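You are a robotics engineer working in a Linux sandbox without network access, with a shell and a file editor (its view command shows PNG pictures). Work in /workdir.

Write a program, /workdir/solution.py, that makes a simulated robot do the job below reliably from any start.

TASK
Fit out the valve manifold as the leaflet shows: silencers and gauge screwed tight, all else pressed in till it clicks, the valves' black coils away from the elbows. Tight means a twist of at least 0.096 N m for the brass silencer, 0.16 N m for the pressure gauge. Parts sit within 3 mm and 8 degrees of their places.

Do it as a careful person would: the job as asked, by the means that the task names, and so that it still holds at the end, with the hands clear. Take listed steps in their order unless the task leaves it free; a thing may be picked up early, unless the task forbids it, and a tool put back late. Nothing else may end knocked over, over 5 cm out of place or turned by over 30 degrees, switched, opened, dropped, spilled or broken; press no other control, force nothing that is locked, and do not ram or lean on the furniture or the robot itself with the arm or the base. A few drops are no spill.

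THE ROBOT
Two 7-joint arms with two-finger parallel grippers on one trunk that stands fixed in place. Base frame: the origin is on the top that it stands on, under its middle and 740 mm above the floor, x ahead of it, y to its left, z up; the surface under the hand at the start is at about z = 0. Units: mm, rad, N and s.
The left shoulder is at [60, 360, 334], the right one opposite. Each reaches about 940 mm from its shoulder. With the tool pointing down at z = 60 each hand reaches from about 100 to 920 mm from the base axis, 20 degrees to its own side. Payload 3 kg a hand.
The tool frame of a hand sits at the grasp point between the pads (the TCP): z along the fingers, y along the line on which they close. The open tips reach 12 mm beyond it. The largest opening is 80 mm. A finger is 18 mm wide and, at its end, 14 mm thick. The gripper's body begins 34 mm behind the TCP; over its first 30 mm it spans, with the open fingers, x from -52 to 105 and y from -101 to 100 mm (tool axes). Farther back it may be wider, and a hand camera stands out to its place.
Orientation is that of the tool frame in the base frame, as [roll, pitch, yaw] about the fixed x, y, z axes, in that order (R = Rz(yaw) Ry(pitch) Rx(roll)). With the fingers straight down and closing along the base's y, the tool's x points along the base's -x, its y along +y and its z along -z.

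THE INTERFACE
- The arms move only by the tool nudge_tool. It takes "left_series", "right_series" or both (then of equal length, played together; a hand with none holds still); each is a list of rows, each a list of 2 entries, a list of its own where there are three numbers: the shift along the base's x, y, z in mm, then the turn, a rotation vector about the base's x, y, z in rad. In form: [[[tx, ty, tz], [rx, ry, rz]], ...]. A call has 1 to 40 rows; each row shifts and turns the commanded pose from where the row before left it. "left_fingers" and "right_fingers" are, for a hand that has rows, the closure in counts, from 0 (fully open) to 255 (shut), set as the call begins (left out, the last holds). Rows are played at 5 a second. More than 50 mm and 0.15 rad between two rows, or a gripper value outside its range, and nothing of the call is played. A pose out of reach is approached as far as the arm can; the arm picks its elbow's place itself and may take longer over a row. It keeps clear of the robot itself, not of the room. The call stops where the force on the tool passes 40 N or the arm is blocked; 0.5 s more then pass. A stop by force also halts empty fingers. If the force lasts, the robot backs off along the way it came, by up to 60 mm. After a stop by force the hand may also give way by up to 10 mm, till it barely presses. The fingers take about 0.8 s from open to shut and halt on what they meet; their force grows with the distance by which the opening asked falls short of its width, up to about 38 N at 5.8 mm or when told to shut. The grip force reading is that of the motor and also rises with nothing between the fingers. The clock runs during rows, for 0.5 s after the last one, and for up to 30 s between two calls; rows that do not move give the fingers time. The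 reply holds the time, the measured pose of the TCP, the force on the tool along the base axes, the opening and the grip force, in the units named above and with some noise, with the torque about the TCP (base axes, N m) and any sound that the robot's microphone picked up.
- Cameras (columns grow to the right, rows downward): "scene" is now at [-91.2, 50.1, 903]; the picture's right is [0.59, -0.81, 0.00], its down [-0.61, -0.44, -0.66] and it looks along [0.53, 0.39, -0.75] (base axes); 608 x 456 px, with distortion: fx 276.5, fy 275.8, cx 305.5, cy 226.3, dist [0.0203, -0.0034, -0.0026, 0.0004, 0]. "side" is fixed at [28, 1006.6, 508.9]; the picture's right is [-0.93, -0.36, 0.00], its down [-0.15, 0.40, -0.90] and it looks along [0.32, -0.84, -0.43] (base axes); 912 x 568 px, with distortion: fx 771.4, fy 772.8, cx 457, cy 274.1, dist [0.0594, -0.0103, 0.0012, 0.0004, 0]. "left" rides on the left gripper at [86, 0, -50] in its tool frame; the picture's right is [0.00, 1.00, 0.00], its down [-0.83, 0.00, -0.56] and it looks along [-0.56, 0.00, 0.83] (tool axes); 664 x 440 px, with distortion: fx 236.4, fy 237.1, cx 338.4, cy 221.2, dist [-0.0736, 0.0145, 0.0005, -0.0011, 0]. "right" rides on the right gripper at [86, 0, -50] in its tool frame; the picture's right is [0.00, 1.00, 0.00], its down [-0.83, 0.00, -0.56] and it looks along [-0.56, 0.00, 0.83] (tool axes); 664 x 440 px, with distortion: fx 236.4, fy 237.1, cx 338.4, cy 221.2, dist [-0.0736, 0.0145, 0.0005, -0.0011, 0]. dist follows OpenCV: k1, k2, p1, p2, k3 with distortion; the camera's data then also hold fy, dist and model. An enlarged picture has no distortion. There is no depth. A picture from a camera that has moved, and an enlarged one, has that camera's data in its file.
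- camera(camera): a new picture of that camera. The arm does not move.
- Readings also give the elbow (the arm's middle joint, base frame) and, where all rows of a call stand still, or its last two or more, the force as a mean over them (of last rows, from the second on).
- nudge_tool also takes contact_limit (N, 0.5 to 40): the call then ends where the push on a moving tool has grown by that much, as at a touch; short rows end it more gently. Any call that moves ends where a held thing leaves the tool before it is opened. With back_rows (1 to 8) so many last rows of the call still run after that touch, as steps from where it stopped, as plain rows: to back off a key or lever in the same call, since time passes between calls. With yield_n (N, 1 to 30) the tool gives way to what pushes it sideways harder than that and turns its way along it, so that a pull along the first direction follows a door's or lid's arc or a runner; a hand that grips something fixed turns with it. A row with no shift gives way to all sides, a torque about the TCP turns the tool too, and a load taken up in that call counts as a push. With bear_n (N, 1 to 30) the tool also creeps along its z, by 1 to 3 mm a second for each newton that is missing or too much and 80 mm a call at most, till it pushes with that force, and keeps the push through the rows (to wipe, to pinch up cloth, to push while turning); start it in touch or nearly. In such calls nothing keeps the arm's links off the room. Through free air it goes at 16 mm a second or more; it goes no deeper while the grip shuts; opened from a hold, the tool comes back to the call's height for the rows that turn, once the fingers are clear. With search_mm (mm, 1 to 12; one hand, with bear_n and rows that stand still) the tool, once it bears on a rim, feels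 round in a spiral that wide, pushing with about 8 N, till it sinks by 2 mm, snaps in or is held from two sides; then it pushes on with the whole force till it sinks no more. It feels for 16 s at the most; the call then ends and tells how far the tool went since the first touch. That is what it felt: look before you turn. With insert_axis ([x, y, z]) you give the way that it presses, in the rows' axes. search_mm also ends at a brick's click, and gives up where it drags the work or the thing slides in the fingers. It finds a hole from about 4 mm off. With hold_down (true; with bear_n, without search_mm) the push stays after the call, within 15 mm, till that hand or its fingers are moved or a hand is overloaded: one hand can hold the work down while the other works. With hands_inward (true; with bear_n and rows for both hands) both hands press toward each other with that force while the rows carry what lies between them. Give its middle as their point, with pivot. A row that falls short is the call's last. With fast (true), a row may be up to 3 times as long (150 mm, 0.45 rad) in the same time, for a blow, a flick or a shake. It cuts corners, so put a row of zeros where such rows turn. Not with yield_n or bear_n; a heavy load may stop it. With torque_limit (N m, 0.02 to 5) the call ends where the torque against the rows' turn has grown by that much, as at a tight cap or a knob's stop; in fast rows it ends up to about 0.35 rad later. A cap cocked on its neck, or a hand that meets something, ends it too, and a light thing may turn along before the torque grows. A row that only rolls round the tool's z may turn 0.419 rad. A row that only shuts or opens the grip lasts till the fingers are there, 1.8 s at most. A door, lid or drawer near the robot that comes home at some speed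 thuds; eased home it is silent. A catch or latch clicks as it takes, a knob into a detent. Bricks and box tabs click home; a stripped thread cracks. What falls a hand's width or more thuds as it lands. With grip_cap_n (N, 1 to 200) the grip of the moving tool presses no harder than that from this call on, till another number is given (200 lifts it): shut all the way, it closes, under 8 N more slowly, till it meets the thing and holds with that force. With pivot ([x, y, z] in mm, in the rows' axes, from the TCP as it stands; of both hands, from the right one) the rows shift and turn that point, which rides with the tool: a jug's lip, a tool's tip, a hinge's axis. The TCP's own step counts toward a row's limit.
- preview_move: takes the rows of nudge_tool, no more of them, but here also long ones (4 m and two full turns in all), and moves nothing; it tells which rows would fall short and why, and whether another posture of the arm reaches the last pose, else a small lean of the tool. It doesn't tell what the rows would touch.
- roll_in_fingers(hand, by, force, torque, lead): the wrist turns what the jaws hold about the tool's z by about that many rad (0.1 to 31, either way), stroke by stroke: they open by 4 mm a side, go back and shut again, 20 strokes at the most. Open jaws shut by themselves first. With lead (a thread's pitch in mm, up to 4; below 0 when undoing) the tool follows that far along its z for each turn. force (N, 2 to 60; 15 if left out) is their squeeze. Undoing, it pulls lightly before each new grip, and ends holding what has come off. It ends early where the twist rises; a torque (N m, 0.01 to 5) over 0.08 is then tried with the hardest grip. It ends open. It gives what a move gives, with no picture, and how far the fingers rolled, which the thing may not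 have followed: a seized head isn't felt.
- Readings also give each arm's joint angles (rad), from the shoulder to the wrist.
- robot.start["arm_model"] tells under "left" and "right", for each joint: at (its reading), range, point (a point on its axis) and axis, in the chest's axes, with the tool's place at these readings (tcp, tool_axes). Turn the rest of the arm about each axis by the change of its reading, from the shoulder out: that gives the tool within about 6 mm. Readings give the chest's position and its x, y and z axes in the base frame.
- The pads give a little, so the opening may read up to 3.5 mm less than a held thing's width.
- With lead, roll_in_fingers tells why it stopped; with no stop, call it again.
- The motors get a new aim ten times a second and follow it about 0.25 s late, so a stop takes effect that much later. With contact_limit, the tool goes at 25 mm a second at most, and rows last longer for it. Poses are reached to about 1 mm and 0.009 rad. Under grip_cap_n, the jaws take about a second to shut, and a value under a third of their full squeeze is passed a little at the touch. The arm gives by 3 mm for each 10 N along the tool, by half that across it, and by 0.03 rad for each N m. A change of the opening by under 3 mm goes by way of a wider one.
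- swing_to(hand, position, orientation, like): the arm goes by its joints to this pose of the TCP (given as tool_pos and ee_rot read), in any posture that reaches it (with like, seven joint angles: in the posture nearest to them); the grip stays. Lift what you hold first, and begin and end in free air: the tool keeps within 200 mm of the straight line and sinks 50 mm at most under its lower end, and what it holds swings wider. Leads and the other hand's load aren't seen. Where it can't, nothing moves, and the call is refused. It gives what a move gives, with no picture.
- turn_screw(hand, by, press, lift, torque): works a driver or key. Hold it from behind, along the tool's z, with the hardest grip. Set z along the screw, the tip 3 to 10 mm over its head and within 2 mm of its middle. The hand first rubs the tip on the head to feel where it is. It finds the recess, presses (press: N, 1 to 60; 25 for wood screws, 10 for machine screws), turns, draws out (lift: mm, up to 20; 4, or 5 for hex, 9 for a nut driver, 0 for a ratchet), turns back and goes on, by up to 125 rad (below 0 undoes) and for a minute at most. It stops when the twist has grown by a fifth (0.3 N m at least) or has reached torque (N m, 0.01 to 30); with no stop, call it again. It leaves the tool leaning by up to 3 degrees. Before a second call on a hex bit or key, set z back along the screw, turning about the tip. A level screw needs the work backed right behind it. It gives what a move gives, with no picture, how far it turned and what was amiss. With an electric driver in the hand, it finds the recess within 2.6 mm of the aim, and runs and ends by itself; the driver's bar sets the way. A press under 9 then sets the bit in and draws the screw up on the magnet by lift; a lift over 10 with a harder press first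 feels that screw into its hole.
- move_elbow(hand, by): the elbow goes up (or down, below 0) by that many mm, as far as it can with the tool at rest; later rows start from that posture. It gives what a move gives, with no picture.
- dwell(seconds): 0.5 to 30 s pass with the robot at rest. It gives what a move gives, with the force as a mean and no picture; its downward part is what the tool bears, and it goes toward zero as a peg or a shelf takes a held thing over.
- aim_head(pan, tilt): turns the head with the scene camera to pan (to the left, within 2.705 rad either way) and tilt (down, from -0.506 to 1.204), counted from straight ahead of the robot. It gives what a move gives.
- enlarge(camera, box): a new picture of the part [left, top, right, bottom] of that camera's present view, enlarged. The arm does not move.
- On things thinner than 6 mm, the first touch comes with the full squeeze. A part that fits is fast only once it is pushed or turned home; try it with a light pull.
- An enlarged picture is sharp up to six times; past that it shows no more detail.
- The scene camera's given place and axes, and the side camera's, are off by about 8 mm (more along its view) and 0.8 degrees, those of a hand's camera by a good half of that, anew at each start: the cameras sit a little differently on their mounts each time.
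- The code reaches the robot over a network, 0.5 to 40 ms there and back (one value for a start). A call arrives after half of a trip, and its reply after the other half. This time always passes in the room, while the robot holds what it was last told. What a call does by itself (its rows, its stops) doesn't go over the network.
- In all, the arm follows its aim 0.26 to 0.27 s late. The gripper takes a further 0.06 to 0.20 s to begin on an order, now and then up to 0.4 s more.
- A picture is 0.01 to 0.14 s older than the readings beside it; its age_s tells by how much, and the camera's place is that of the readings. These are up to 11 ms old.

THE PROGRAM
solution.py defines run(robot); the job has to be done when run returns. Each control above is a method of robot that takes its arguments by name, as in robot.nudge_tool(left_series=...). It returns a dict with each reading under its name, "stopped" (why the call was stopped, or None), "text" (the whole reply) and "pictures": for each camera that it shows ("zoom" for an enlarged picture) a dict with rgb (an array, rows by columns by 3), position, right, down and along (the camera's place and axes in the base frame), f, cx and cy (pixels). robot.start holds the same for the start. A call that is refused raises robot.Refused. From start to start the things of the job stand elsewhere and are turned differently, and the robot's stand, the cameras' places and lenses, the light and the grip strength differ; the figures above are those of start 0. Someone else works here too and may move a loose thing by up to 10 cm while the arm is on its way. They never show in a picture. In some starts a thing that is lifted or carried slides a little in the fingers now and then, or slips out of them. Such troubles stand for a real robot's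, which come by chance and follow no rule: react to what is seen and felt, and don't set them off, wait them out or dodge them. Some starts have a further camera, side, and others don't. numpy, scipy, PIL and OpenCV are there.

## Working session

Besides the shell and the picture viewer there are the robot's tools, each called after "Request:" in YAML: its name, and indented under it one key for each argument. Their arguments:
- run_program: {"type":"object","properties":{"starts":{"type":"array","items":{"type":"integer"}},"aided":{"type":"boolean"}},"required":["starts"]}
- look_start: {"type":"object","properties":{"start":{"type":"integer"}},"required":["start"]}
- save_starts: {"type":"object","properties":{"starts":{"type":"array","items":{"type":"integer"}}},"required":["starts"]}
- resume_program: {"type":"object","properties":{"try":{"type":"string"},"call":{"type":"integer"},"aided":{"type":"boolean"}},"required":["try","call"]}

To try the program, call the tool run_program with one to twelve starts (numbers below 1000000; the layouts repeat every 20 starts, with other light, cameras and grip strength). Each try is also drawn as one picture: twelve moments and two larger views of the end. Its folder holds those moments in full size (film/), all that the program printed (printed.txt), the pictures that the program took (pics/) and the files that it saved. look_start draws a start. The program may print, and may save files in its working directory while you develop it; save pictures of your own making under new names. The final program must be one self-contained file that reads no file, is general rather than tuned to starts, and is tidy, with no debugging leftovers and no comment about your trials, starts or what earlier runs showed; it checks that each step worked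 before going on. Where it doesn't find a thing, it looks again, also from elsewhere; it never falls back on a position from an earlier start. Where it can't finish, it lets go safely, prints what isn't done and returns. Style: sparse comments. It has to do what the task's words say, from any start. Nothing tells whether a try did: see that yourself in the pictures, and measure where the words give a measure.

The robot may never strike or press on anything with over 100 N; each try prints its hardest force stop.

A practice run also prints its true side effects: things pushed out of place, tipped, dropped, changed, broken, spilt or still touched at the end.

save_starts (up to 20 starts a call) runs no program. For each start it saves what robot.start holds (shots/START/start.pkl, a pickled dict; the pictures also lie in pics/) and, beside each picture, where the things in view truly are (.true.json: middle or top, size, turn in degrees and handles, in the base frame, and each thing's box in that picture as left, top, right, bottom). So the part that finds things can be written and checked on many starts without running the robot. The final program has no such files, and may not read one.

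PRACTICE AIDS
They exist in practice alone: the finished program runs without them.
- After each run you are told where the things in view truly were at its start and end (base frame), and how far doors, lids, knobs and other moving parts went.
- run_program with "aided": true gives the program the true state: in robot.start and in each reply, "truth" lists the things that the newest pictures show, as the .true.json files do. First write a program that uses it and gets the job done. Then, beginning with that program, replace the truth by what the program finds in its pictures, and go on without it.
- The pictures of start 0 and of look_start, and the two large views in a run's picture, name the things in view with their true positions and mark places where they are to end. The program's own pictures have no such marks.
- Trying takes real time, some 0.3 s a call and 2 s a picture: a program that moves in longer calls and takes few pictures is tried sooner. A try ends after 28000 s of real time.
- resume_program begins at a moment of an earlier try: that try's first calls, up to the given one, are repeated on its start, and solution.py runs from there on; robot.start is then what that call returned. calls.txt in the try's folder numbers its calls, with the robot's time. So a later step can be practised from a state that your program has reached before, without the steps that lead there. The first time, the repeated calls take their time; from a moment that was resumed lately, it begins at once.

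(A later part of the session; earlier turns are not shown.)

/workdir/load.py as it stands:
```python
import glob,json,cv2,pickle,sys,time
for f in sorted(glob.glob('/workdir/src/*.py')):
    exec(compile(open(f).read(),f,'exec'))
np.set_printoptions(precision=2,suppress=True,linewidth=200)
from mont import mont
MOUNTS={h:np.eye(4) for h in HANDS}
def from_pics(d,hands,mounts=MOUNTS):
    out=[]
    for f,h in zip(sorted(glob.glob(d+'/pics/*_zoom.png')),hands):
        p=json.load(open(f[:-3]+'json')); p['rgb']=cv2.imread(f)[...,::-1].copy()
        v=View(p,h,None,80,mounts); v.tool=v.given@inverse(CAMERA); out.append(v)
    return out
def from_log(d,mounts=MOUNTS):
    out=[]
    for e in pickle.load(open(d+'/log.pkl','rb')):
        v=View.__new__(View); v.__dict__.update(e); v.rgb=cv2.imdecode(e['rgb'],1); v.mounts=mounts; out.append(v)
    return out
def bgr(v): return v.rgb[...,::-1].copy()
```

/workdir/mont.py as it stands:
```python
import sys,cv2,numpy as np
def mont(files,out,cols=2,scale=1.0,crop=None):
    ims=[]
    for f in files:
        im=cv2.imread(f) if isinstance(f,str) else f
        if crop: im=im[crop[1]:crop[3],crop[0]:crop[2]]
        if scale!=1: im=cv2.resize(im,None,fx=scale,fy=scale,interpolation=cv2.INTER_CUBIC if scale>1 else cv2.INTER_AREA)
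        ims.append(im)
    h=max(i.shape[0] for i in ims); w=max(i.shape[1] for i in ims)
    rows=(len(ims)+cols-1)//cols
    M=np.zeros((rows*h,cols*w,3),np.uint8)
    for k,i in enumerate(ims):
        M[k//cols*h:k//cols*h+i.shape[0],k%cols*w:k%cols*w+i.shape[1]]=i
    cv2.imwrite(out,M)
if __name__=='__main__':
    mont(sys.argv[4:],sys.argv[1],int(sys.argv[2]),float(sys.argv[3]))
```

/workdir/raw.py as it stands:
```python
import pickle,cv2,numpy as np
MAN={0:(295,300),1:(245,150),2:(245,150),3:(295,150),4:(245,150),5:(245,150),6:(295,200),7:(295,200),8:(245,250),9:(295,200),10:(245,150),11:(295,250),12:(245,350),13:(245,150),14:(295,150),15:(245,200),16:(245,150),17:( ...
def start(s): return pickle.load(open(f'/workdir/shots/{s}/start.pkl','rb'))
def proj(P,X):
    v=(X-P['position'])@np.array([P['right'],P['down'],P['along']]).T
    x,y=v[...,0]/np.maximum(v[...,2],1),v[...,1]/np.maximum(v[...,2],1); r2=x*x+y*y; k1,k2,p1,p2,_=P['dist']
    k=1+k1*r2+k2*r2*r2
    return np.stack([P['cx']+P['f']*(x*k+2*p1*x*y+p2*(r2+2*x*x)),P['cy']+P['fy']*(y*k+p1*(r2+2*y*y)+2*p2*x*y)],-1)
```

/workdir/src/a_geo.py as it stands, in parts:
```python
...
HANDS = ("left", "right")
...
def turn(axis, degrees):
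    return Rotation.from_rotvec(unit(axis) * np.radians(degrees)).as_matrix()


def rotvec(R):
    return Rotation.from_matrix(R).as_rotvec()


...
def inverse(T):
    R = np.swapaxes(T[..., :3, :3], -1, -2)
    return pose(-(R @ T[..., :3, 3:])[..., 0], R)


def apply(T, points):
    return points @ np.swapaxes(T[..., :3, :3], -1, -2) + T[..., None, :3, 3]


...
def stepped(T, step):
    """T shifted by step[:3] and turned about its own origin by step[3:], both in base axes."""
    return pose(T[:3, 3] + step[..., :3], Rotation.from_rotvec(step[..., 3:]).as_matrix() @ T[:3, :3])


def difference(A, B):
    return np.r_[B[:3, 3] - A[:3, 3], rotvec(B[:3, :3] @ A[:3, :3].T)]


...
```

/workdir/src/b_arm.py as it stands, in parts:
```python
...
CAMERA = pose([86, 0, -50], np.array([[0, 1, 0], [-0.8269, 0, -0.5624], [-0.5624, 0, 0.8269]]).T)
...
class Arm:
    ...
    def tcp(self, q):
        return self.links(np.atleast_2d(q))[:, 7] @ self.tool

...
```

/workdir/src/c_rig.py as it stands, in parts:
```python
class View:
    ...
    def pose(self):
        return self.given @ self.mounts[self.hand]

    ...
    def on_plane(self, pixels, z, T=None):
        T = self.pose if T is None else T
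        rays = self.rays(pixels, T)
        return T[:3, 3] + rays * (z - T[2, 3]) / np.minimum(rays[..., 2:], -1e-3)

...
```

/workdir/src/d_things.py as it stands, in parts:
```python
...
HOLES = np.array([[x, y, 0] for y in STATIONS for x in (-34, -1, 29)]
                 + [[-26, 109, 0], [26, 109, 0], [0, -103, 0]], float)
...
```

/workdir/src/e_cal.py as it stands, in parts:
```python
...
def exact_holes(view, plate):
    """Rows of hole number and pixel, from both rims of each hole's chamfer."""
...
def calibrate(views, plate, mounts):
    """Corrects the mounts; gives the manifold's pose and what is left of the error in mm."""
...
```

Request:
run_program:
  starts: [0,2,5,8,9,12,13,14]
  aided: true

```text
start 0: the program ran to its end; ended at 62 s after 65 calls; force stops 0; side effects: none; picture: runs/008_start0/film.png
truly, at the start (base frame, mm): blue valve middle [377.0, 404.0, 27.0], turned -97.0 degrees; orange valve middle [455.0, 503.0, 35.0], turned -90.0 degrees; green valve middle [275.0, 502.0, 27.0], turned 175.0 degrees; blanking module middle [455.0, 347.0, 23.0], turned -90.0 degrees; elbow connector middle [390.0, 317.0, 19.0], turned -170.0 degrees; elbow connector middle [583.0, 49.0, 19.0], turned 160.0 degrees; elbow connector middle [392.0, 135.0, 7.0], turned -29.0 degrees; stop plug middle [342.0, 530.0, 17.0], turned -6.0 degrees; brass silencer middle [360.0, 360.0, 23.0], turned -62.0 degrees; brass silencer middle [345.0, 141.0, 23.0], turned 146.0 degrees; pressure gauge middle [403.0, 47.0, 22.0], turned -3.0 degrees; output flange middle [460.0, -20.0, 7.0], turned -90.0 degrees; pin carrier middle [455.0, -115.0, 29.0], turned -75.0 degrees; ball bearing middle [370.0, -35.0, 6.0], turned -90.0 degrees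; valve holder middle [455.0, 425.0, 10.0], turned -90.0 degrees; fitting holder middle [449.0, 173.0, 10.0], turned -81.0 degrees
truly, at the end (base frame, mm): blue valve middle [377.0, 404.0, 27.0], turned -97.0 degrees; orange valve middle [455.0, 503.0, 35.0], turned -90.0 degrees; green valve middle [275.0, 502.0, 27.0], turned 175.0 degrees; blanking module middle [455.0, 347.0, 23.0], turned -90.0 degrees; elbow connector middle [390.0, 317.0, 19.0], turned -170.0 degrees; elbow connector middle [583.0, 49.0, 19.0], turned 160.0 degrees; elbow connector middle [392.0, 135.0, 7.0], turned -29.0 degrees; stop plug middle [342.0, 530.0, 17.0], turned -6.0 degrees; brass silencer middle [360.0, 360.0, 23.0], turned -62.0 degrees; brass silencer middle [345.0, 141.0, 23.0], turned 146.0 degrees; pressure gauge middle [403.0, 47.0, 22.0], turned -3.0 degrees; fitting holder middle [449.0, 173.0, 10.0], turned -81.0 degrees; valve holder middle [455.0, 425.0, 10.0], turned -90.0 degrees; leaflet middle [624.0, 300.0, 133.0], turned -90.0 degrees; ring roller middle [295.0, -15.0, 10.0], turned -90.0 degrees; ring roller middle [240.0, -15.0, 10.0], turned -90.0 degrees
truly, parts that move: third main switch turns from 0 (shut) to 90 (open) degrees: 90 at the start, 90 to 90 on the way, 90 at the end
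rough [298.2  302.46  26.  ] 42
plate [300.04 299.72  27.63] 0.24 0.166 204 62.0

start 2: the program ran to its end; ended at 66 s after 66 calls; force stops 0; side effects: none; picture: runs/008_start2/film.png
truly, at the start (base frame, mm): blue valve middle [373.0, 436.0, 27.0], turned 48.0 degrees; orange valve middle [308.0, 374.0, 27.0], turned -4.0 degrees; green valve middle [405.0, 301.0, 35.0], turned -90.0 degrees; blanking module middle [328.0, 169.0, 15.0], turned -105.0 degrees; elbow connector middle [291.0, -123.0, 19.0], turned 56.0 degrees; elbow connector middle [498.0, -115.0, 19.0], turned -13.0 degrees; elbow connector middle [337.0, 257.0, 7.0], turned 43.0 degrees; stop plug middle [317.0, 105.0, 7.0], turned -83.0 degrees; brass silencer middle [409.0, -122.0, 23.0], turned -94.0 degrees; brass silencer middle [346.0, -50.0, 9.0], turned 122.0 degrees; pressure gauge middle [313.0, 4.0, 21.0], turned -59.0 degrees; third main switch middle [571.0, 542.0, 8.0], turned to 90.0 degrees (shut 0.0, open 90.0); leaflet middle [572.0, 190.0, 133.0], turned -92.0 degrees; valve holder middle [405.0, 275.0, 10.0], turned -90.0 degrees; fitting holder middle [410.0, 34.0, 10.0], turned -90.0 degrees; output flange middle [410.0, -170.0, 7.0], turned -90.0 degrees
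truly, at the end (base frame, mm): blue valve middle [373.0, 436.0, 27.0], turned 48.0 degrees; orange valve middle [308.0, 374.0, 27.0], turned -4.0 degrees; green valve middle [405.0, 301.0, 35.0], turned -90.0 degrees; blanking module middle [328.0, 169.0, 15.0], turned -105.0 degrees; elbow connector middle [291.0, -123.0, 19.0], turned 56.0 degrees; elbow connector middle [498.0, -115.0, 19.0], turned -13.0 degrees; elbow connector middle [337.0, 257.0, 7.0], turned 43.0 degrees; stop plug middle [317.0, 105.0, 7.0], turned -83.0 degrees; brass silencer middle [409.0, -122.0, 23.0], turned -94.0 degrees; brass silencer middle [346.0, -50.0, 9.0], turned 122.0 degrees; pressure gauge middle [313.0, 4.0, 21.0], turned -59.0 degrees; fitting holder middle [410.0, 34.0, 10.0], turned -90.0 degrees; valve holder middle [405.0, 275.0, 10.0], turned -90.0 degrees; leaflet middle [572.0, 190.0, 133.0], turned -92.0 degrees; ring roller middle [245.0, -165.0, 10.0], turned -90.0 degrees; pin carrier middle [405.0, -265.0, 29.0], turned -75.0 degrees
truly, parts that move: third main switch turns from 0 (shut) to 90 (open) degrees: 90 at the start, 90 to 90 on the way, 90 at the end
rough [246.53 152.57  26.  ] 49
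plate [250.49 150.01  27.11] 0.68 0.249 219 65.7

start 5: the program ran to its end; ended at 67 s after 66 calls; force stops 0; side effects: none; picture: runs/008_start5/film.png
truly, at the start (base frame, mm): blue valve middle [399.0, 252.0, 35.0], turned -93.0 degrees; orange valve middle [369.0, 385.0, 35.0], turned 142.0 degrees; green valve middle [456.0, 433.0, 27.0], turned -120.0 degrees; blanking module middle [248.0, -57.0, 15.0], turned 97.0 degrees; elbow connector middle [318.0, 60.0, 7.0], turned -122.0 degrees; elbow connector middle [310.0, 226.0, 19.0], turned -63.0 degrees; elbow connector middle [324.0, 31.0, 10.0], turned 23.0 degrees; stop plug middle [316.0, 304.0, 17.0], turned -67.0 degrees; brass silencer middle [354.0, -135.0, 23.0], turned -104.0 degrees; brass silencer middle [430.0, 3.0, 35.0], turned -90.0 degrees; pressure gauge middle [436.0, -122.0, 21.0], turned 3.0 degrees; leaflet middle [574.0, 150.0, 133.0], turned -90.0 degrees; fitting holder middle [405.0, 25.0, 10.0], turned -90.0 degrees; valve holder middle [400.0, 278.0, 10.0], turned -93.0 degrees; output flange middle [410.0, -171.0, 7.0], turned -90.0 degrees; third main switch middle [570.0, 543.0, 8.0], turned to 90.0 degrees (shut 0.0, open 90.0)
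truly, at the end (base frame, mm): blue valve middle [399.0, 252.0, 35.0], turned -93.0 degrees; orange valve middle [369.0, 385.0, 35.0], turned 142.0 degrees; green valve middle [456.0, 433.0, 27.0], turned -120.0 degrees; blanking module middle [248.0, -57.0, 15.0], turned 97.0 degrees; elbow connector middle [318.0, 60.0, 7.0], turned -122.0 degrees; elbow connector middle [310.0, 226.0, 19.0], turned -63.0 degrees; elbow connector middle [324.0, 31.0, 10.0], turned 23.0 degrees; stop plug middle [316.0, 304.0, 17.0], turned -67.0 degrees; brass silencer middle [354.0, -135.0, 23.0], turned -104.0 degrees; brass silencer middle [430.0, 3.0, 35.0], turned -90.0 degrees; pressure gauge middle [436.0, -122.0, 21.0], turned 3.0 degrees; fitting holder middle [405.0, 25.0, 10.0], turned -90.0 degrees; valve holder middle [400.0, 278.0, 10.0], turned -93.0 degrees; leaflet middle [574.0, 150.0, 133.0], turned -90.0 degrees; ring roller middle [245.0, -165.0, 10.0], turned -90.0 degrees; ring roller middle [190.0, -165.0, 10.0], turned -90.0 degrees
truly, parts that move: third main switch turns from 0 (shut) to 90 (open) degrees: 90 at the start, 90 to 90 on the way, 90 at the end
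rough [247.44 147.71  26.  ] 42
plate [249.93 150.28  26.7 ] 0.2 0.231 209 67.0

start 8: the program ran to its end; ended at 65 s after 67 calls; force stops 0; side effects: none; picture: runs/008_start8/film.png
truly, at the start (base frame, mm): blue valve middle [332.0, 285.0, 9.0], turned -88.0 degrees; orange valve middle [515.0, 519.0, 27.0], turned -44.0 degrees; green valve middle [422.0, 528.0, 27.0], turned 57.0 degrees; blanking module middle [257.0, 58.0, 15.0], turned -82.0 degrees; elbow connector middle [488.0, -6.0, 19.0], turned -176.0 degrees; elbow connector middle [334.0, 412.0, 19.0], turned 7.0 degrees; elbow connector middle [432.0, 103.0, 25.0], turned 94.0 degrees; stop plug middle [308.0, 13.0, 17.0], turned 82.0 degrees; brass silencer middle [331.0, 80.0, 23.0], turned 70.0 degrees; brass silencer middle [345.0, 216.0, 9.0], turned 24.0 degrees; pressure gauge middle [405.0, 43.0, 33.0], turned -90.0 degrees; leaflet middle [574.0, 250.0, 133.0], turned -90.0 degrees; valve holder middle [405.0, 375.0, 10.0], turned -90.0 degrees; third main switch middle [571.0, 642.0, 8.0], turned to 90.0 degrees (shut 0.0, open 90.0); output flange middle [410.0, -70.0, 7.0], turned -90.0 degrees; fitting holder middle [405.0, 125.0, 10.0], turned -90.0 degrees
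truly, at the end (base frame, mm): blue valve middle [332.0, 285.0, 9.0], turned -88.0 degrees; orange valve middle [515.0, 519.0, 27.0], turned -44.0 degrees; green valve middle [422.0, 528.0, 27.0], turned 57.0 degrees; blanking module middle [257.0, 58.0, 15.0], turned -82.0 degrees; elbow connector middle [488.0, -6.0, 19.0], turned -176.0 degrees; elbow connector middle [334.0, 412.0, 19.0], turned 7.0 degrees; elbow connector middle [432.0, 103.0, 25.0], turned 94.0 degrees; stop plug middle [308.0, 13.0, 17.0], turned 82.0 degrees; brass silencer middle [331.0, 80.0, 23.0], turned 70.0 degrees; brass silencer middle [345.0, 216.0, 9.0], turned 24.0 degrees; pressure gauge middle [405.0, 43.0, 33.0], turned -90.0 degrees; fitting holder middle [405.0, 125.0, 10.0], turned -90.0 degrees; valve holder middle [405.0, 375.0, 10.0], turned -90.0 degrees; leaflet middle [574.0, 250.0, 133.0], turned -90.0 degrees; leaflet middle [574.0, -290.0, 133.0], turned -90.0 degrees; ring roller middle [245.0, -65.0, 10.0], turned -90.0 degrees
truly, parts that move: third main switch turns from 0 (shut) to 90 (open) degrees: 90 at the start, 90 to 90 on the way, 90 at the end
rough [248.19 250.26  26.  ] 53
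plate [249.91 249.31  27.21] 0.34 0.331 204 65.3

start 9: the program ran to its end; ended at 71 s after 67 calls; force stops 0; side effects: none; picture: runs/008_start9/film.png
truly, at the start (base frame, mm): blue valve middle [455.0, 299.0, 35.0], turned -90.0 degrees; orange valve middle [417.0, 481.0, 27.0], turned -63.0 degrees; green valve middle [571.0, 467.0, 27.0], turned 120.0 degrees; blanking module middle [248.0, 429.0, 15.0], turned -93.0 degrees; elbow connector middle [377.0, 302.0, 19.0], turned -106.0 degrees; elbow connector middle [300.0, -6.0, 19.0], turned -88.0 degrees; elbow connector middle [559.0, -73.0, 19.0], turned -24.0 degrees; stop plug middle [388.0, 375.0, 17.0], turned 156.0 degrees; brass silencer middle [374.0, 113.0, 23.0], turned 27.0 degrees; brass silencer middle [429.0, -78.0, 23.0], turned 91.0 degrees; pressure gauge middle [371.0, 204.0, 17.0], turned -49.0 degrees; leaflet middle [609.0, 203.0, 133.0], turned -90.0 degrees; valve holder middle [455.0, 325.0, 10.0], turned -90.0 degrees; fitting holder middle [455.0, 75.0, 10.0], turned -90.0 degrees; output flange middle [460.0, -120.0, 7.0], turned -90.0 degrees; third main switch middle [621.0, 592.0, 8.0], turned to 90.0 degrees (shut 0.0, open 90.0)
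truly, at the end (base frame, mm): blue valve middle [455.0, 299.0, 35.0], turned -90.0 degrees; orange valve middle [417.0, 481.0, 27.0], turned -63.0 degrees; green valve middle [571.0, 467.0, 27.0], turned 120.0 degrees; blanking module middle [248.0, 429.0, 15.0], turned -93.0 degrees; elbow connector middle [377.0, 302.0, 19.0], turned -106.0 degrees; elbow connector middle [300.0, -6.0, 19.0], turned -88.0 degrees; elbow connector middle [559.0, -73.0, 19.0], turned -24.0 degrees; stop plug middle [388.0, 375.0, 17.0], turned 156.0 degrees; brass silencer middle [374.0, 113.0, 23.0], turned 27.0 degrees; brass silencer middle [429.0, -78.0, 23.0], turned 91.0 degrees; pressure gauge middle [371.0, 204.0, 17.0], turned -49.0 degrees; fitting holder middle [455.0, 75.0, 10.0], turned -90.0 degrees; valve holder middle [455.0, 325.0, 10.0], turned -90.0 degrees; leaflet middle [609.0, 203.0, 133.0], turned -90.0 degrees; ring roller middle [295.0, -115.0, 10.0], turned -90.0 degrees; ring roller middle [240.0, -115.0, 10.0], turned -90.0 degrees
truly, parts that move: third main switch turns from 0 (shut) to 90 (open) degrees: 90 at the start, 90 to 90 on the way, 90 at the end
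rough [296.82 204.16  26.  ] 57
plate [299.97 200.08  27.92] 0.03 0.121 212 70.6

start 12: the program ran to its end; ended at 63 s after 59 calls; force stops 0; side effects: none; picture: runs/008_start12/film.png
truly, at the start (base frame, mm): blue valve middle [330.0, 434.0, 27.0], turned -107.0 degrees; orange valve middle [434.0, 632.0, 27.0], turned -158.0 degrees; green valve middle [196.0, 587.0, 27.0], turned -103.0 degrees; blanking module middle [404.0, 501.0, 23.0], turned -91.0 degrees; elbow connector middle [267.0, 174.0, 19.0], turned 13.0 degrees; elbow connector middle [320.0, 300.0, 19.0], turned -149.0 degrees; elbow connector middle [461.0, 293.0, 7.0], turned 146.0 degrees; stop plug middle [440.0, 349.0, 12.0], turned -15.0 degrees; brass silencer middle [355.0, 83.0, 23.0], turned 93.0 degrees; brass silencer middle [321.0, 175.0, 23.0], turned -85.0 degrees; pressure gauge middle [412.0, 102.0, 22.0], turned 71.0 degrees; valve holder middle [405.0, 475.0, 10.0], turned -90.0 degrees; leaflet middle [574.0, -190.0, 133.0], turned -90.0 degrees; leaflet middle [574.0, 350.0, 133.0], turned -90.0 degrees; pin carrier middle [405.0, -65.0, 29.0], turned -75.0 degrees; output flange middle [410.0, 30.0, 7.0], turned -90.0 degrees
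truly, at the end (base frame, mm): blue valve middle [330.0, 434.0, 27.0], turned -107.0 degrees; orange valve middle [434.0, 632.0, 27.0], turned -158.0 degrees; green valve middle [196.0, 587.0, 27.0], turned -103.0 degrees; blanking module middle [404.0, 501.0, 23.0], turned -91.0 degrees; elbow connector middle [267.0, 174.0, 19.0], turned 13.0 degrees; elbow connector middle [320.0, 300.0, 19.0], turned -149.0 degrees; elbow connector middle [461.0, 293.0, 7.0], turned 146.0 degrees; stop plug middle [440.0, 349.0, 12.0], turned -15.0 degrees; brass silencer middle [355.0, 83.0, 23.0], turned 93.0 degrees; brass silencer middle [321.0, 175.0, 23.0], turned -85.0 degrees; pressure gauge middle [412.0, 102.0, 22.0], turned 71.0 degrees; valve holder middle [405.0, 475.0, 10.0], turned -90.0 degrees; fitting holder middle [405.0, 225.0, 10.0], turned -90.0 degrees; leaflet middle [574.0, 350.0, 133.0], turned -90.0 degrees; ring roller middle [245.0, 35.0, 10.0], turned -90.0 degrees; leaflet middle [574.0, -190.0, 133.0], turned -90.0 degrees
truly, parts that move: third main switch turns from 0 (shut) to 90 (open) degrees: 90 at the start, 90 to 90 on the way, 90 at the end
rough [246.76 354.55  26.  ] 58
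FAIL right 180 no free posture
FAIL left 180 no free posture
plate [249.29 350.31  26.74] 0.13 0.251 199 62.7

start 13: the program ran to its end; ended at 71 s after 67 calls; force stops 0; side effects: none; picture: runs/008_start13/film.png
truly, at the start (base frame, mm): blue valve middle [402.0, 244.0, 35.0], turned -93.0 degrees; orange valve middle [326.0, 381.0, 9.0], turned 132.0 degrees; green valve middle [324.0, 8.0, 27.0], turned 39.0 degrees; blanking module middle [399.0, 192.0, 23.0], turned -93.0 degrees; elbow connector middle [345.0, 133.0, 7.0], turned 113.0 degrees; elbow connector middle [530.0, -99.0, 19.0], turned -29.0 degrees; elbow connector middle [330.0, 85.0, 19.0], turned -177.0 degrees; stop plug middle [328.0, 196.0, 17.0], turned 39.0 degrees; brass silencer middle [380.0, 3.0, 35.0], turned -90.0 degrees; brass silencer middle [336.0, -49.0, 23.0], turned -147.0 degrees; pressure gauge middle [330.0, -102.0, 22.0], turned 78.0 degrees; leaflet middle [566.0, 156.0, 133.0], turned -90.0 degrees; valve holder middle [403.0, 270.0, 10.0], turned -93.0 degrees; leaflet middle [574.0, -390.0, 133.0], turned -90.0 degrees; third main switch middle [570.0, 543.0, 8.0], turned to 90.0 degrees (shut 0.0, open 90.0); output flange middle [410.0, -170.0, 7.0], turned -90.0 degrees
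truly, at the end (base frame, mm): blue valve middle [402.0, 244.0, 35.0], turned -93.0 degrees; orange valve middle [326.0, 381.0, 9.0], turned 132.0 degrees; green valve middle [324.0, 8.0, 27.0], turned 39.0 degrees; blanking module middle [399.0, 192.0, 23.0], turned -93.0 degrees; elbow connector middle [345.0, 133.0, 7.0], turned 113.0 degrees; elbow connector middle [530.0, -99.0, 19.0], turned -29.0 degrees; elbow connector middle [330.0, 85.0, 19.0], turned -177.0 degrees; stop plug middle [328.0, 196.0, 17.0], turned 39.0 degrees; brass silencer middle [380.0, 3.0, 35.0], turned -90.0 degrees; brass silencer middle [336.0, -49.0, 23.0], turned -147.0 degrees; pressure gauge middle [330.0, -102.0, 22.0], turned 78.0 degrees; fitting holder middle [405.0, 25.0, 10.0], turned -90.0 degrees; valve holder middle [403.0, 270.0, 10.0], turned -93.0 degrees; leaflet middle [566.0, 156.0, 133.0], turned -90.0 degrees; ring roller middle [245.0, -165.0, 10.0], turned -90.0 degrees; ring roller middle [190.0, -165.0, 10.0], turned -90.0 degrees
truly, parts that move: third main switch turns from 0 (shut) to 90 (open) degrees: 90 at the start, 90 to 90 on the way, 90 at the end
rough [247.47 146.34  26.  ] 51
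plate [249.99 150.26  25.43] -0.54 0.183 213 70.9

start 14: the program ran to its end; ended at 66 s after 66 calls; force stops 0; side effects: none; picture: runs/008_start14/film.png
truly, at the start (base frame, mm): blue valve middle [389.0, 137.0, 20.0], turned 0.0 degrees; orange valve middle [292.0, 443.0, 27.0], turned 79.0 degrees; green valve middle [258.0, 330.0, 27.0], turned 19.0 degrees; blanking module middle [478.0, 427.0, 15.0], turned 115.0 degrees; elbow connector middle [224.0, -3.0, 19.0], turned -115.0 degrees; elbow connector middle [328.0, -40.0, 19.0], turned 27.0 degrees; elbow connector middle [369.0, 72.0, 7.0], turned 16.0 degrees; stop plug middle [378.0, 235.0, 17.0], turned 26.0 degrees; brass silencer middle [512.0, -119.0, 23.0], turned -73.0 degrees; brass silencer middle [377.0, 44.0, 23.0], turned -58.0 degrees; pressure gauge middle [455.0, -57.0, 33.0], turned -90.0 degrees; valve holder middle [455.0, 275.0, 10.0], turned -90.0 degrees; leaflet middle [625.0, 155.0, 133.0], turned -91.0 degrees; output flange middle [460.0, -170.0, 7.0], turned -90.0 degrees; third main switch middle [621.0, 542.0, 8.0], turned to 90.0 degrees (shut 0.0, open 90.0); pin carrier middle [455.0, -265.0, 29.0], turned -75.0 degrees
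truly, at the end (base frame, mm): blue valve middle [389.0, 137.0, 20.0], turned 0.0 degrees; orange valve middle [292.0, 443.0, 27.0], turned 79.0 degrees; green valve middle [258.0, 330.0, 27.0], turned 19.0 degrees; blanking module middle [478.0, 427.0, 15.0], turned 115.0 degrees; elbow connector middle [224.0, -3.0, 19.0], turned -115.0 degrees; elbow connector middle [328.0, -40.0, 19.0], turned 27.0 degrees; elbow connector middle [369.0, 72.0, 7.0], turned 16.0 degrees; stop plug middle [378.0, 235.0, 17.0], turned 26.0 degrees; brass silencer middle [512.0, -119.0, 23.0], turned -73.0 degrees; brass silencer middle [377.0, 44.0, 23.0], turned -58.0 degrees; pressure gauge middle [455.0, -57.0, 33.0], turned -90.0 degrees; fitting holder middle [455.0, 25.0, 10.0], turned -90.0 degrees; valve holder middle [455.0, 275.0, 10.0], turned -90.0 degrees; leaflet middle [625.0, 155.0, 133.0], turned -91.0 degrees; ring roller middle [295.0, -165.0, 10.0], turned -90.0 degrees; ring roller middle [240.0, -165.0, 10.0], turned -90.0 degrees
truly, parts that move: third main switch turns from 0 (shut) to 90 (open) degrees: 90 at the start, 90 to 90 on the way, 90 at the end
rough [301.37 146.54  26.  ] 57
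  swing dev left [ 0.73 -0.05  0.02  2.52 -0.02  1.03  0.73] [-0.15 -0.    0.15 -0.    0.    0.   -0.  ]
plate [299.85 149.4   27.29] 0.04 0.152 205 66.2
```

```bash
cd /workdir
cat > cal4.py <<'E'
from load import *
from raw import MAN
s=int(sys.argv[1])
V=from_log(f'runs/008_start{s}'); C=[v for v in V if v.tag=='cal']
plate,err=calibrate(C,pose([MAN[s][0]+5,MAN[s][1],26]),MOUNTS); print(plate[:3,3],np.degrees(rotvec(plate[:3,:3])),err)
for h in HANDS: print(MOUNTS[h][:3,3],np.degrees(rotvec(MOUNTS[h][:3,:3])))
for v in C:
    o=exact_holes(v,plate); i=o[:,0].astype(int)
    r=(v.on_plane(o[:,1:],plate[2,3])-apply(plate,HOLES)[i])[:,:2]
    print(v.hand,len(i),r.mean(0),r.std(0),v.pose[:3,3]-plate[:3,3],v.q[HANDS.index(v.hand)])
E
python3 cal4.py 2; python3 cal4.py 8
```

```text
[250.49 150.01  27.11] [0.   0.   0.68] 0.24895401114280843
[ 0.55 -2.22  4.69] [-0.19  0.09 -1.23]
[ 2.2   1.33 -1.37] [ 0.45  0.15 -1.24]
right 8 [0.11 0.01] [0.02 0.03] [-92.97   4.59 213.07] [ 1.31  0.19 -0.09  2.23  0.02  0.72  1.21]
right 7 [0.11 0.06] [0.03 0.02] [-92.97   4.59 213.07] [ 1.31  0.19 -0.09  2.23  0.02  0.72  1.21]
right 5 [-0.1   0.03] [0.02 0.06] [  -5.79 -110.1   268.87] [ 1.17  0.03  0.04  2.27 -0.    0.83 -0.37]
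right 3 [0.01 0.09] [0.02 0.01] [  -5.79 -110.1   268.87] [ 1.17  0.03  0.04  2.27 -0.    0.83 -0.37]
right 8 [0.12 0.01] [0.05 0.02] [ 85.88  -0.22 213.07] [ 1.15  0.2   0.07  2.22 -0.02  0.72 -1.91]
right 7 [0.3  0.08] [0.04 0.03] [ 85.98  -0.11 213.27] [ 1.15  0.2   0.07  2.22 -0.02  0.72 -1.91]
right 5 [0.02 0.01] [0.02 0.05] [ 70.78  87.22 269.57] [ 1.13  0.17  0.07  2.1  -0.02  0.87 -2.8 ]
right 6 [-0.    0.12] [0.03 0.03] [ 70.78  87.22 269.57] [ 1.13  0.17  0.07  2.1  -0.02  0.87 -2.8 ]
right 6 [-0.02  0.01] [0.04 0.06] [-68.32 -59.33 213.17] [ 1.25  0.19 -0.02  2.24  0.    0.72  0.44]
right 5 [ 0.02 -0.07] [0.04 0.07] [-68.32 -59.33 213.27] [ 1.25  0.19 -0.02  2.24  0.    0.72  0.44]
left 7 [-0.4  -0.37] [0.04 0.15] [-38.56 -51.14 215.24] [ 0.77 -0.16  0.07  2.66  0.03  1.02  0.78]
left 7 [-0.43 -0.24] [0.09 0.09] [-38.57 -51.14 215.24] [ 0.77 -0.16  0.07  2.66  0.03  1.02  0.78]
left 6 [-0.01 -0.08] [0.08 0.09] [ 44.91 -61.02 273.23] [ 0.52 -0.44  0.01  2.77  0.35  1.06  1.51]
left 4 [-0.08 -0.1 ] [0.04 0.03] [ 44.81 -61.02 273.13] [ 0.52 -0.44  0.01  2.77  0.35  1.06  1.51]
left 8 [-0.28 -0.56] [0.1  0.32] [ 84.82 -52.41 198.89] [ 1.01 -0.33 -0.03  2.83 -0.2   0.88 -2.01]
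left 7 [-0.07 -0.99] [0.06 0.11] [ 84.92 -52.41 198.89] [ 1.01 -0.33 -0.03  2.83 -0.2   0.88 -2.01]
left 5 [-0.01 -0.35] [0.07 0.07] [ 64.52  44.74 272.76] [ 0.74 -0.28  0.03  2.59  0.01  1.19 -0.77]
left 4 [ 0.03 -0.23] [0.03 0.03] [ 64.52  44.74 272.76] [ 0.74 -0.28  0.03  2.59  0.01  1.19 -0.77]
left 7 [-0.    0.04] [0.04 0.11] [  9.86 -59.32 215.24] [ 0.56 -0.24  0.06  2.75  0.27  0.96  1.18]
left 6 [-0.14 -0.05] [0.08 0.1 ] [  9.86 -59.32 215.24] [ 0.56 -0.24  0.06  2.75  0.27  0.96  1.18]
[249.91 249.31  27.21] [0.   0.   0.34] 0.33132957854161305
[2.88 0.33 2.82] [ 0.36  0.4  -0.69]
[ 2.77 -0.87 -3.74] [ 0.08 -0.26 -0.34]
right 8 [-0.08 -0.04] [0.05 0.05] [-93.92 -52.3  207.32] [1.24 0.27 0.01 2.22 0.19 0.41 1.09]
right 7 [0.05 0.06] [0.04 0.03] [-93.92 -52.3  207.32] [1.24 0.27 0.01 2.22 0.19 0.41 1.09]
right 6 [0.02 0.01] [0.01 0.04] [  65.99 -115.45  261.01] [ 1.05  0.41  0.07  1.74  0.23  1.11 -0.57]
right 3 [0.05 0.04] [0.03 0.02] [  65.99 -115.45  260.91] [ 1.05  0.41  0.07  1.74  0.23  1.11 -0.57]
right 8 [ 0.52 -0.02] [0.07 0.05] [ 90.72 -57.46 206.29] [ 1.14  0.27  0.1   2.21  0.15  0.41 -2.04]
right 7 [0.26 0.02] [0.12 0.07] [ 90.72 -57.46 206.39] [ 1.14  0.27  0.1   2.21  0.15  0.41 -2.04]
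right 5 [0.95 0.44] [0.03 0.06] [106.    85.41 259.19] [ 0.92  0.47  0.24  1.68  0.18  1.02 -3.33]
right 5 [0.81 0.36] [0.06 0.08] [106.3   85.3  258.99] [ 0.92  0.47  0.24  1.68  0.18  1.02 -3.33]
right 7 [0.23 0.23] [0.06 0.12] [ -30.02 -102.4   207.62] [ 1.18  0.35 -0.    2.03  0.39  0.69  0.1 ]
right 6 [0.26 0.04] [0.04 0.09] [ -29.92 -102.4   207.62] [ 1.18  0.35 -0.    2.03  0.39  0.69  0.1 ]
left 8 [-0.44 -0.1 ] [0.03 0.03] [-34.86 -50.77 218.42] [ 0.57 -0.36  0.06  2.86 -0.05  1.01  0.62]
left 7 [-0.44 -0.12] [0.03 0.03] [-34.86 -50.77 218.42] [ 0.57 -0.36  0.06  2.86 -0.05  1.01  0.62]
left 5 [-0.32 -0.11] [0.03 0.04] [ 70.48   7.92 277.9 ] [-0.06 -0.41  0.02  2.78  0.38  1.26  0.9 ]
left 4 [-0.46  0.01] [0.04 0.01] [ 70.48   7.92 277.81] [-0.06 -0.41  0.02  2.78  0.38  1.26  0.9 ]
left 6 [-0. -0.] [0.01 0.02] [100.29 -22.84 201.57] [ 0.75 -0.55 -0.07  3.   -0.21  0.93 -1.96]
left 5 [-0.03 -0.03] [0.06 0.02] [100.29 -22.84 201.57] [ 0.75 -0.55 -0.07  3.   -0.21  0.93 -1.96]
left 5 [ 0.01 -0.04] [0.02 0.06] [ 69.22 -30.92 276.32] [ 0.7  -0.21  0.06  2.58 -0.16  1.33 -0.66]
left 3 [-0.05 -0.13] [0.01 0.03] [ 69.12 -30.92 276.32] [ 0.7  -0.21  0.06  2.58 -0.16  1.33 -0.66]
left 6 [-0.05  0.15] [0.02 0.02] [ 11.85 -57.93 218.82] [ 0.32 -0.38  0.05  2.88  0.17  1.    0.99]
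left 6 [-0.02  0.18] [0.02 0.01] [ 11.85 -57.93 218.82] [ 0.32 -0.38  0.05  2.88  0.17  1.    0.99]
```

```bash
cd /workdir; cat > cal5.py <<'E'
from load import *
from raw import MAN,start
import os
for s in (0,2,5,8,9,12,13,14):
    V=from_log(f'runs/008_start{s}'); C=[v for v in V if v.tag=='cal']
    for h in HANDS: MOUNTS[h]=np.eye(4)
    plate,err=calibrate(C,pose([MAN[s][0]+5,MAN[s][1],26]),MOUNTS)
    S=[exact_holes(v,plate) for v in C]
    pickle.dump((S,plate),open(f'/tmp/seen{s}.pkl','wb'))
    for h in HANDS:
        def f(x):
            E=stepped(np.eye(4),x[:6]); H=apply(pose(x[6:9],turn(Z,x[9])),HOLES)
            return np.vstack([(v.on_plane(o[:,1:],x[8],v.given@E)-H[o[:,0].astype(int)])[:,:2] for v,o in zip(C,S) if v.hand==h]).ravel()
        r=least_squares(f,np.r_[np.zeros(6),plate[:3,3],0],x_scale='jac'); x=r.x
        print(s,h,x[:3],np.degrees(x[3:6]),x[6:]-[MAN[s][0]+5,MAN[s][1],26,0],r.fun.std().round(3))
E
python3 cal5.py
```

```text
0 left [-3.59 -0.55 -2.67] [ 0.33 -0.62  0.27] [-0.16 -0.35  1.15 -0.29] 0.081
0 right [ 0.95  1.97 -5.24] [ 0.51  0.2  -0.08] [0.06 0.1  0.22 0.1 ] 0.076
2 left [-0.88 -3.16  6.74] [-0.19  0.21 -0.4 ] [-0.1  -0.1  -0.9  -0.09] 0.091
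2 right [ 2.29 -4.84  8.01] [ 0.49  0.12 -1.13] [  0.58   0.07 -10.22   0.59] 0.08
5 left [3.04 4.01 0.77] [-0.27 -0.1  -0.5 ] [-0.24  0.59 -0.32  0.29] 0.106
5 right [ -1.66 -15.22  18.06] [-0.09 -0.08 -1.34] [ -0.2    0.21 -25.76   0.72] 0.156
8 left [ 3.32 -0.24  3.29] [ 0.26  0.24 -0.48] [-0.41 -0.66  0.61  0.07] 0.13
8 right [ 3.98 -1.73 -2.79] [-0.02 -0.64  0.05] [ 0.07 -0.44  0.28 -0.21] 0.098
9 left [ 5.18 -0.64 -0.98] [0.09 0.03 0.07] [-0.28  0.32  0.86 -0.04] 0.128
9 right [ -0.33   9.38 -21.92] [ 0.44  0.27 -0.21] [ 0.02  0.11 14.85  0.15] 0.066
12 left [-0.57 -2.66  2.67] [-0.28  0.05  0.91] [-0.86  0.96 -0.78 -1.02] 0.188
12 right [ 0.74 -0.98  2.93] [ 0.07 -0.05  0.11] [-0.53  0.26  1.59 -0.01] 0.14
13 left [-1.6   1.82  0.26] [ 0.55  0.07 -0.31] [ 0.23  0.31  0.51 -0.05] 0.06
13 right [-4.25  3.31 -3.18] [ 0.09  0.29 -0.13] [-0.19  0.2   8.74  0.06] 0.072
14 left [-1.82  2.47  0.51] [-0.3  -0.04  0.61] [-0.32 -0.62  1.02 -0.08] 0.207
14 right [ -1.74 -18.58  31.55] [ 0.03 -0.13  0.07] [  0.    -0.68 -35.45   0.01] 0.109
```

```bash
cd /workdir; cat > cal6.py <<'E'
from load import *
from raw import MAN,start
for s in (0,2,5,8,9,12,13,14):
    V=from_log(f'runs/008_start{s}'); C=[v for v in V if v.tag=='cal']
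    S,plate=pickle.load(open(f'/tmp/seen{s}.pkl','rb')); st=start(s)
    for hi,h in enumerate(HANDS):
        arm=Arm(st['arm_model'][h],np.array(st['chest position']))
        out=[]
        for mode in('none','joint','lens','yaw'):
          def f(x):
            E=stepped(np.eye(4),x[:6]); H=apply(pose(x[6:9],turn(Z,x[9])),HOLES); r=[]
            for v,o in zip(C,S):
                if v.hand!=h: continue
                T=v.given@E; px=o[:,1:]
                if mode=='joint':
                    q=v.q[hi]; T=arm.tcp(q+x[10:17]*1e-3)[0]@inverse(arm.tcp(q)[0])@T
                if mode=='lens':
                    fl=(px-v.centre)/v.f; r2=(fl**2).sum(1)[:,None]
                    px=v.centre+v.f*(fl*(1+x[10:12]*3e-3+x[12]*3e-3*r2)+x[13:15]*3e-3)
                r.append((v.on_plane(px,x[8],T)-H[o[:,0].astype(int)])[:,:2].ravel())
            return np.concatenate(r+[x[10:]*0.03,[(x[8]-26)*0.3]])
          r=least_squares(f,np.r_[np.zeros(6),plate[:3,3],0,np.zeros(7)],x_scale='jac'); x=r.x
          if mode!='yaw': print(s,h,mode,x[6:10]-[MAN[s][0]+5,MAN[s][1],26,0],r.fun.std().round(3),x[10:].round(1) if mode!='none' else '')
E
python3 cal6.py
```

```text
0 left none [-0.19 -0.33  1.02 -0.29] 0.083 
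0 left joint [ 1.19 -0.14 -0.01 -0.15] 0.068 [ 0.   3.7 -2.9 -4.6 -0.8  0.2  0.3]
0 left lens [-0.19 -0.31  1.02 -0.27] 0.073 [ 2.2  2.1 -0.3 -0.3  1.1  0.   0. ]
0 right none [0.06 0.1  0.2  0.1 ] 0.074 
0 right joint [-0.5  -0.64 -0.03  0.11] 0.061 [ 0.  -1.3  0.3  2.3  0.1  0.1  0.6]
0 right lens [ 0.06  0.12  0.11 -0.04] 0.066 [0.3 0.8 0.3 0.5 0.1 0.  0. ]
2 left none [-0.08 -0.12 -0.82 -0.09] 0.091 
2 left joint [ 0.06  0.7  -0.74 -0.37] 0.066 [ 0.  -2.2 -0.7  2.  -2.2 -0.2 -0.2]
2 left lens [-0.09 -0.12 -0.79 -0.24] 0.085 [1.8 1.6 0.3 0.5 1.  0.  0. ]
2 right none [ 0.57  0.05 -0.01  0.63] 0.078 
2 right joint [-1.47  0.59 -0.02  0.87] 0.06 [-0.   0.3  3.8  0.4 -0.8 -0.4  1.1]
2 right lens [ 0.58  0.06 -0.    0.76] 0.072 [ 1.6  1.5 -0.3 -0.5  0.5  0.   0. ]
5 left none [-0.23  0.59 -0.29  0.29] 0.103 
5 left joint [ 0.95  1.19 -0.15  0.53] 0.091 [-0.  -2.5 -3.9  0.7 -2.  -0.3  0. ]
5 left lens [-0.21  0.56 -0.23 -0.02] 0.09 [ 2.   2.2 -1.1  1.1  0.4  0.   0. ]
5 right none [-0.2   0.23 -0.08  0.73] 0.156 
5 right joint [ 1.72  0.81 -0.04  0.46] 0.136 [ 0.   0.5 -1.7 -1.6 -2.7 -0.9 -1.4]
5 right lens [-0.2   0.24 -0.09  0.91] 0.148 [ 1.4  0.7 -1.2 -0.7  0.4  0.   0. ]
8 left none [-0.42 -0.65  0.55  0.07] 0.127 
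8 left joint [ 0.11 -0.14  0.3  -0.3 ] 0.101 [-0.   0.8 -3.5 -1.7 -1.8  1.3  0.3]
8 left lens [-0.44 -0.63  0.45  0.02] 0.12 [ 0.5  0.1 -0.2  0.   2.4  0.   0. ]
8 right none [ 0.07 -0.43  0.26 -0.21] 0.095 
8 right joint [-0.19  0.78  0.16 -0.36] 0.065 [ 0.   0.1  1.  -0.4  0.3 -2.  -0.2]
8 right lens [ 0.07 -0.43  0.33 -0.07] 0.082 [ 0.6 -0.5 -1.3 -0.4  2.   0.   0. ]
9 left none [-0.28  0.34  0.8  -0.03] 0.125 
9 left joint [-0.96  0.68  0.77  0.17] 0.097 [ 0.   2.8 -1.4  0.9  1.2 -1.1 -0. ]
9 left lens [-0.29  0.32  0.83 -0.13] 0.122 [ 0.7  0.1 -1.5  0.5  1.9  0.   0. ]
9 right none [0.03 0.14 0.06 0.22] 0.068 
9 right joint [-1.38 -1.1   0.05  0.24] 0.056 [-0.  -3.7  1.1  5.   0.3 -0.3 -0.6]
9 right lens [0.03 0.14 0.06 0.14] 0.063 [ 0.6  0.7 -1.2  0.5  0.6  0.   0. ]
12 left none [-0.83  0.95 -0.68 -1.01] 0.181 
12 left joint [ 1.21 -0.28 -0.87 -0.96] 0.094 [ 0.  -6.1  8.7 -0.   2.7 -2.9 -0.3]
12 left lens [-0.98  0.91 -0.98 -1.48] 0.16 [4.4 3.5 1.5 1.4 3.7 0.  0. ]
12 right none [-0.61  0.3   1.23  0.08] 0.141 
12 right joint [-2.81  1.06  0.07  0.22] 0.114 [ 0.   0.5  3.5  0.8 -1.1 -1.5 -0.1]
12 right lens [-0.56  0.33  1.3   0.21] 0.124 [-0.2  0.3 -0.4 -1.4  1.8  0.   0. ]
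13 left none [ 0.22  0.31  0.46 -0.05] 0.059 
13 left joint [ 0.75  0.65  0.07 -0.01] 0.055 [ 0.   0.2 -1.8 -0.  -1.1 -0.6 -0.2]
13 left lens [0.2  0.33 0.43 0.09] 0.057 [-0.4 -0.2  0.  -0.5 -0.4  0.   0. ]
13 right none [-0.19  0.19  0.05  0.05] 0.072 
13 right joint [-1.34  0.21  0.03  0.27] 0.061 [-0.  -2.3  1.9  2.  -0.1 -0.3  0.5]
13 right lens [-0.18  0.19  0.07  0.02] 0.063 [ 0.7  1.2 -0.5  0.3 -0.4  0.   0. ]
14 left none [-0.33 -0.61  0.97 -0.07] 0.201 
14 left joint [-1.3   3.67  1.34  0.83] 0.137 [  0.   -0.7 -10.2  11.5  -0.4  -6.8   0.3]
14 left lens [-0.33 -0.62  1.09  0.15] 0.185 [ 0.5 -0.9 -1.2 -1.4  2.6  0.   0. ]
14 right none [-0.07 -0.65 -0.08 -0.09] 0.115 
14 right joint [-0.87  0.39 -0.    0.04] 0.064 [-0.   0.1  1.7  1.6  0.3 -4.  -0.2]
14 right lens [-0.06 -0.64 -0.07 -0.13] 0.105 [ 1.   1.7 -0.1  0.2 -0.   0.   0. ]
```

```bash
cd /workdir; cat runs/008_start8/pics/040_zoom.json; echo; cat > cal7.py <<'E'
from load import *
from raw import MAN,start
s=8
V=from_log(f'runs/008_start{s}'); C=[v for v in V if v.tag=='cal']; st=start(s)
for v in C:
    h=v.hand; arm=Arm(st['arm_model'][h],np.array(st['chest position']))
    a=inverse(v.tool)@v.given; b=inverse(v.tool)@arm.tcp(v.q[HANDS.index(h)])[0]
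    print(h,a[:3,3],np.degrees(rotvec(CAMERA[:3,:3].T@a[:3,:3])),'|',b[:3,3],np.degrees(rotvec(b[:3,:3])),v.time)
E
python3 cal7.py; ls runs/008_start8/pics | sed -n '1,12p'
```

```text
right [ 85.95  -0.06 -51.04] [ 0.02 -0.08  0.04] | [-0.03 -0.37  0.35] [0.07 0.02 0.04] 22.6
right [ 85.95  -0.06 -51.04] [ 0.03 -0.07  0.  ] | [-0.03 -0.37  0.35] [0.07 0.02 0.04] 22.6
right [ 86.53   0.11 -50.85] [ 0.04 -0.01  0.05] | [ 0.58 -1.05 -0.27] [0.03 0.05 0.05] 26.3
right [ 86.53   0.09 -50.75] [ 0.04 -0.02  0.06] | [ 0.58 -1.05 -0.27] [0.03 0.05 0.05] 26.3
right [ 86.1    0.06 -51.01] [0.03 0.03 0.  ] | [-0.06 -0.1  -0.29] [ 0.04  0.05 -0.02] 29.3
right [ 86.1    0.03 -51.11] [0.03 0.03 0.02] | [-0.06 -0.1  -0.29] [ 0.04  0.05 -0.02] 29.3
right [ 85.98   0.09 -50.79] [-0.03 -0.    0.07] | [-0.33  0.62  0.49] [-0.06 -0.1   0.03] 32.5
right [ 85.99   0.45 -50.68] [-0.06 -0.02  0.1 ] | [-0.33  0.62  0.49] [-0.06 -0.1   0.03] 32.5
right [ 86.52  -0.29 -50.92] [-0.04  0.02 -0.03] | [-0.5  -0.71 -0.4 ] [ 0.01 -0.12  0.06] 38.7
right [ 86.45  -0.36 -50.94] [-0.04  0.02 -0.04] | [-0.5  -0.71 -0.4 ] [ 0.01 -0.12  0.06] 38.7
left [ 86.9   -0.52 -50.77] [-0.01 -0.   -0.03] | [0.08 0.09 0.18] [ 0.06  0.03 -0.09] 51.0
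left [ 86.9   -0.52 -50.77] [-0.01 -0.   -0.03] | [0.08 0.09 0.18] [ 0.06  0.03 -0.09] 51.0
left [ 87.16  -0.07 -50.2 ] [ 0.06 -0.01  0.03] | [0.2  0.04 0.43] [-0.06  0.07  0.02] 53.3
left [ 87.11  -0.1  -50.12] [ 0.04 -0.01  0.05] | [0.2  0.04 0.43] [-0.06  0.07  0.02] 53.3
left [ 85.72   0.02 -50.83] [ 0.03 -0.    0.01] | [-0.2  -0.45  0.53] [0.1  0.03 0.03] 58.6
left [ 85.72   0.02 -50.83] [ 0.02  0.01 -0.01] | [-0.2  -0.45  0.53] [0.1  0.03 0.03] 58.6
left [ 85.88  -0.6  -51.01] [0.03 0.03 0.04] | [-0.33 -0.22  0.23] [0.01 0.08 0.03] 61.7
left [ 85.88  -0.7  -50.99] [ 0.03  0.06 -0.01] | [-0.33 -0.22  0.23] [0.01 0.08 0.03] 61.7
left [ 86.74  -0.04 -50.49] [-0.02  0.05  0.06] | [0.16 0.02 0.23] [-0.09 -0.04  0.01] 65.3
left [ 86.74  -0.04 -50.49] [-0.04  0.04  0.09] | [0.16 0.02 0.23] [-0.09 -0.04  0.01] 65.3
000_left.json
000_left.png
000_right.json
000_right.png
000_scene.json
000_scene.png
000_side.json
000_side.png
007_zoom.json
007_zoom.png
008_zoom.json
008_zoom.pngcat: runs/008_start8/pics/040_zoom.json: No such file or directory
```

```bash
cd /workdir; cat > cal8.py <<'E'
from load import *
from raw import MAN,start
D=[]
for s in (0,2,5,8,9,12,13,14):
    V=from_log(f'runs/008_start{s}'); st=start(s)
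    for h in HANDS:
        arm=Arm(st['arm_model'][h],np.array(st['chest position']))
        vs={v.time:v for v in V if v.hand==h}.values()
        a=np.array([difference(np.eye(4),inverse(v.tool)@v.given@inverse(CAMERA)) for v in vs])
        b=np.array([difference(np.eye(4),inverse(v.tool)@arm.tcp(v.q[HANDS.index(h)])[0]) for v in vs])
        k=np.array([1,1,1,57.3,57.3,57.3]); print(s,h,a.mean(0)*k,b.mean(0)*k)
        D+=list(np.c_[(a-a.mean(0))*k,(b-b.mean(0))*k])
D=np.array(D); a,b=D[:,:6],D[:,6:]
np.set_printoptions(precision=3)
print(a.std(0),b.std(0),(a-b).std(0))
print('tool',np.sqrt(np.abs((a*b).mean(0))),'cam',np.sqrt(np.abs((a*(a-b)).mean(0))),'fk',np.sqrt(np.abs((b*(b-a)).mean(0))))
E
python3 cal8.py
```

```text
0 left [ 0.43 -0.18 -0.51 -0.02  0.03  0.01] [-0.08 -0.17 -0.17 -0.01 -0.02  0.05]
0 right [ 0.12 -0.08 -0.86  0.01  0.04 -0.01] [ 0.16 -0.15 -0.11  0.02  0.04 -0.01]
2 left [ 0.35 -0.09 -0.61  0.02 -0.01 -0.03] [-0.32  0.05 -0.07  0.01 -0.   -0.03]
2 right [ 0.2   0.17 -0.72  0.01  0.03 -0.02] [-0.17  0.04  0.12  0.02  0.01  0.02]
5 left [ 0.12  0.34 -0.4   0.03  0.04  0.02] [ 0.04 -0.16 -0.14  0.02 -0.02  0.04]
5 right [ 0.22  0.12 -0.71  0.02  0.03 -0.02] [-0.16  0.03 -0.19  0.01  0.03 -0.01]
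8 left [ 0.51 -0.28 -0.61 -0.01  0.02  0.02] [-0.03 -0.05  0.38 -0.    0.05  0.02]
8 right [ 0.28  0.07 -0.98 -0.   -0.01  0.03] [-0.22 -0.19  0.11  0.01 -0.02  0.  ]
9 left [ 0.53 -0.07 -0.56 -0.03 -0.02  0.08] [ 0.08 -0.08  0.08 -0.    0.01 -0.01]
9 right [ 0.24 -0.11 -0.9  -0.02 -0.02  0.07] [-0.   -0.06 -0.04  0.02 -0.02 -0.02]
12 left [ 0.23  0.13 -0.53 -0.03  0.04 -0.03] [ 0.15 -0.03 -0.26  0.02 -0.02  0.02]
12 right [ 0.32  0.09 -0.79  0.03  0.   -0.01] [ 0.14  0.1  -0.3   0.01 -0.    0.01]
13 left [ 0.03  0.2  -0.66  0.01  0.05  0.02] [ 0.11  0.06 -0.11 -0.05 -0.01  0.04]
13 right [ 0.28  0.12 -0.79  0.04  0.01  0.03] [ 0.2   0.11  0.06 -0.02  0.02 -0.01]
14 left [ 0.42  0.05 -0.43  0.08  0.03  0.01] [-0.02 -0.03  0.24  0.01 -0.    0.03]
14 right [ 0.26  0.08 -0.69  0.04  0.02 -0.03] [-0.21 -0.35 -0.1   0.02 -0.03 -0.01]
[0.329 0.315 0.225 0.085 0.065 0.059] [0.379 0.357 0.376 0.053 0.054 0.062] [0.438 0.421 0.435 0.093 0.072 0.07 ]
tool [0.173 0.158 0.034 0.027 0.031 0.034] cam [0.28  0.273 0.222 0.08  0.057 0.048] fk [0.337 0.321 0.374 0.046 0.044 0.051]
```

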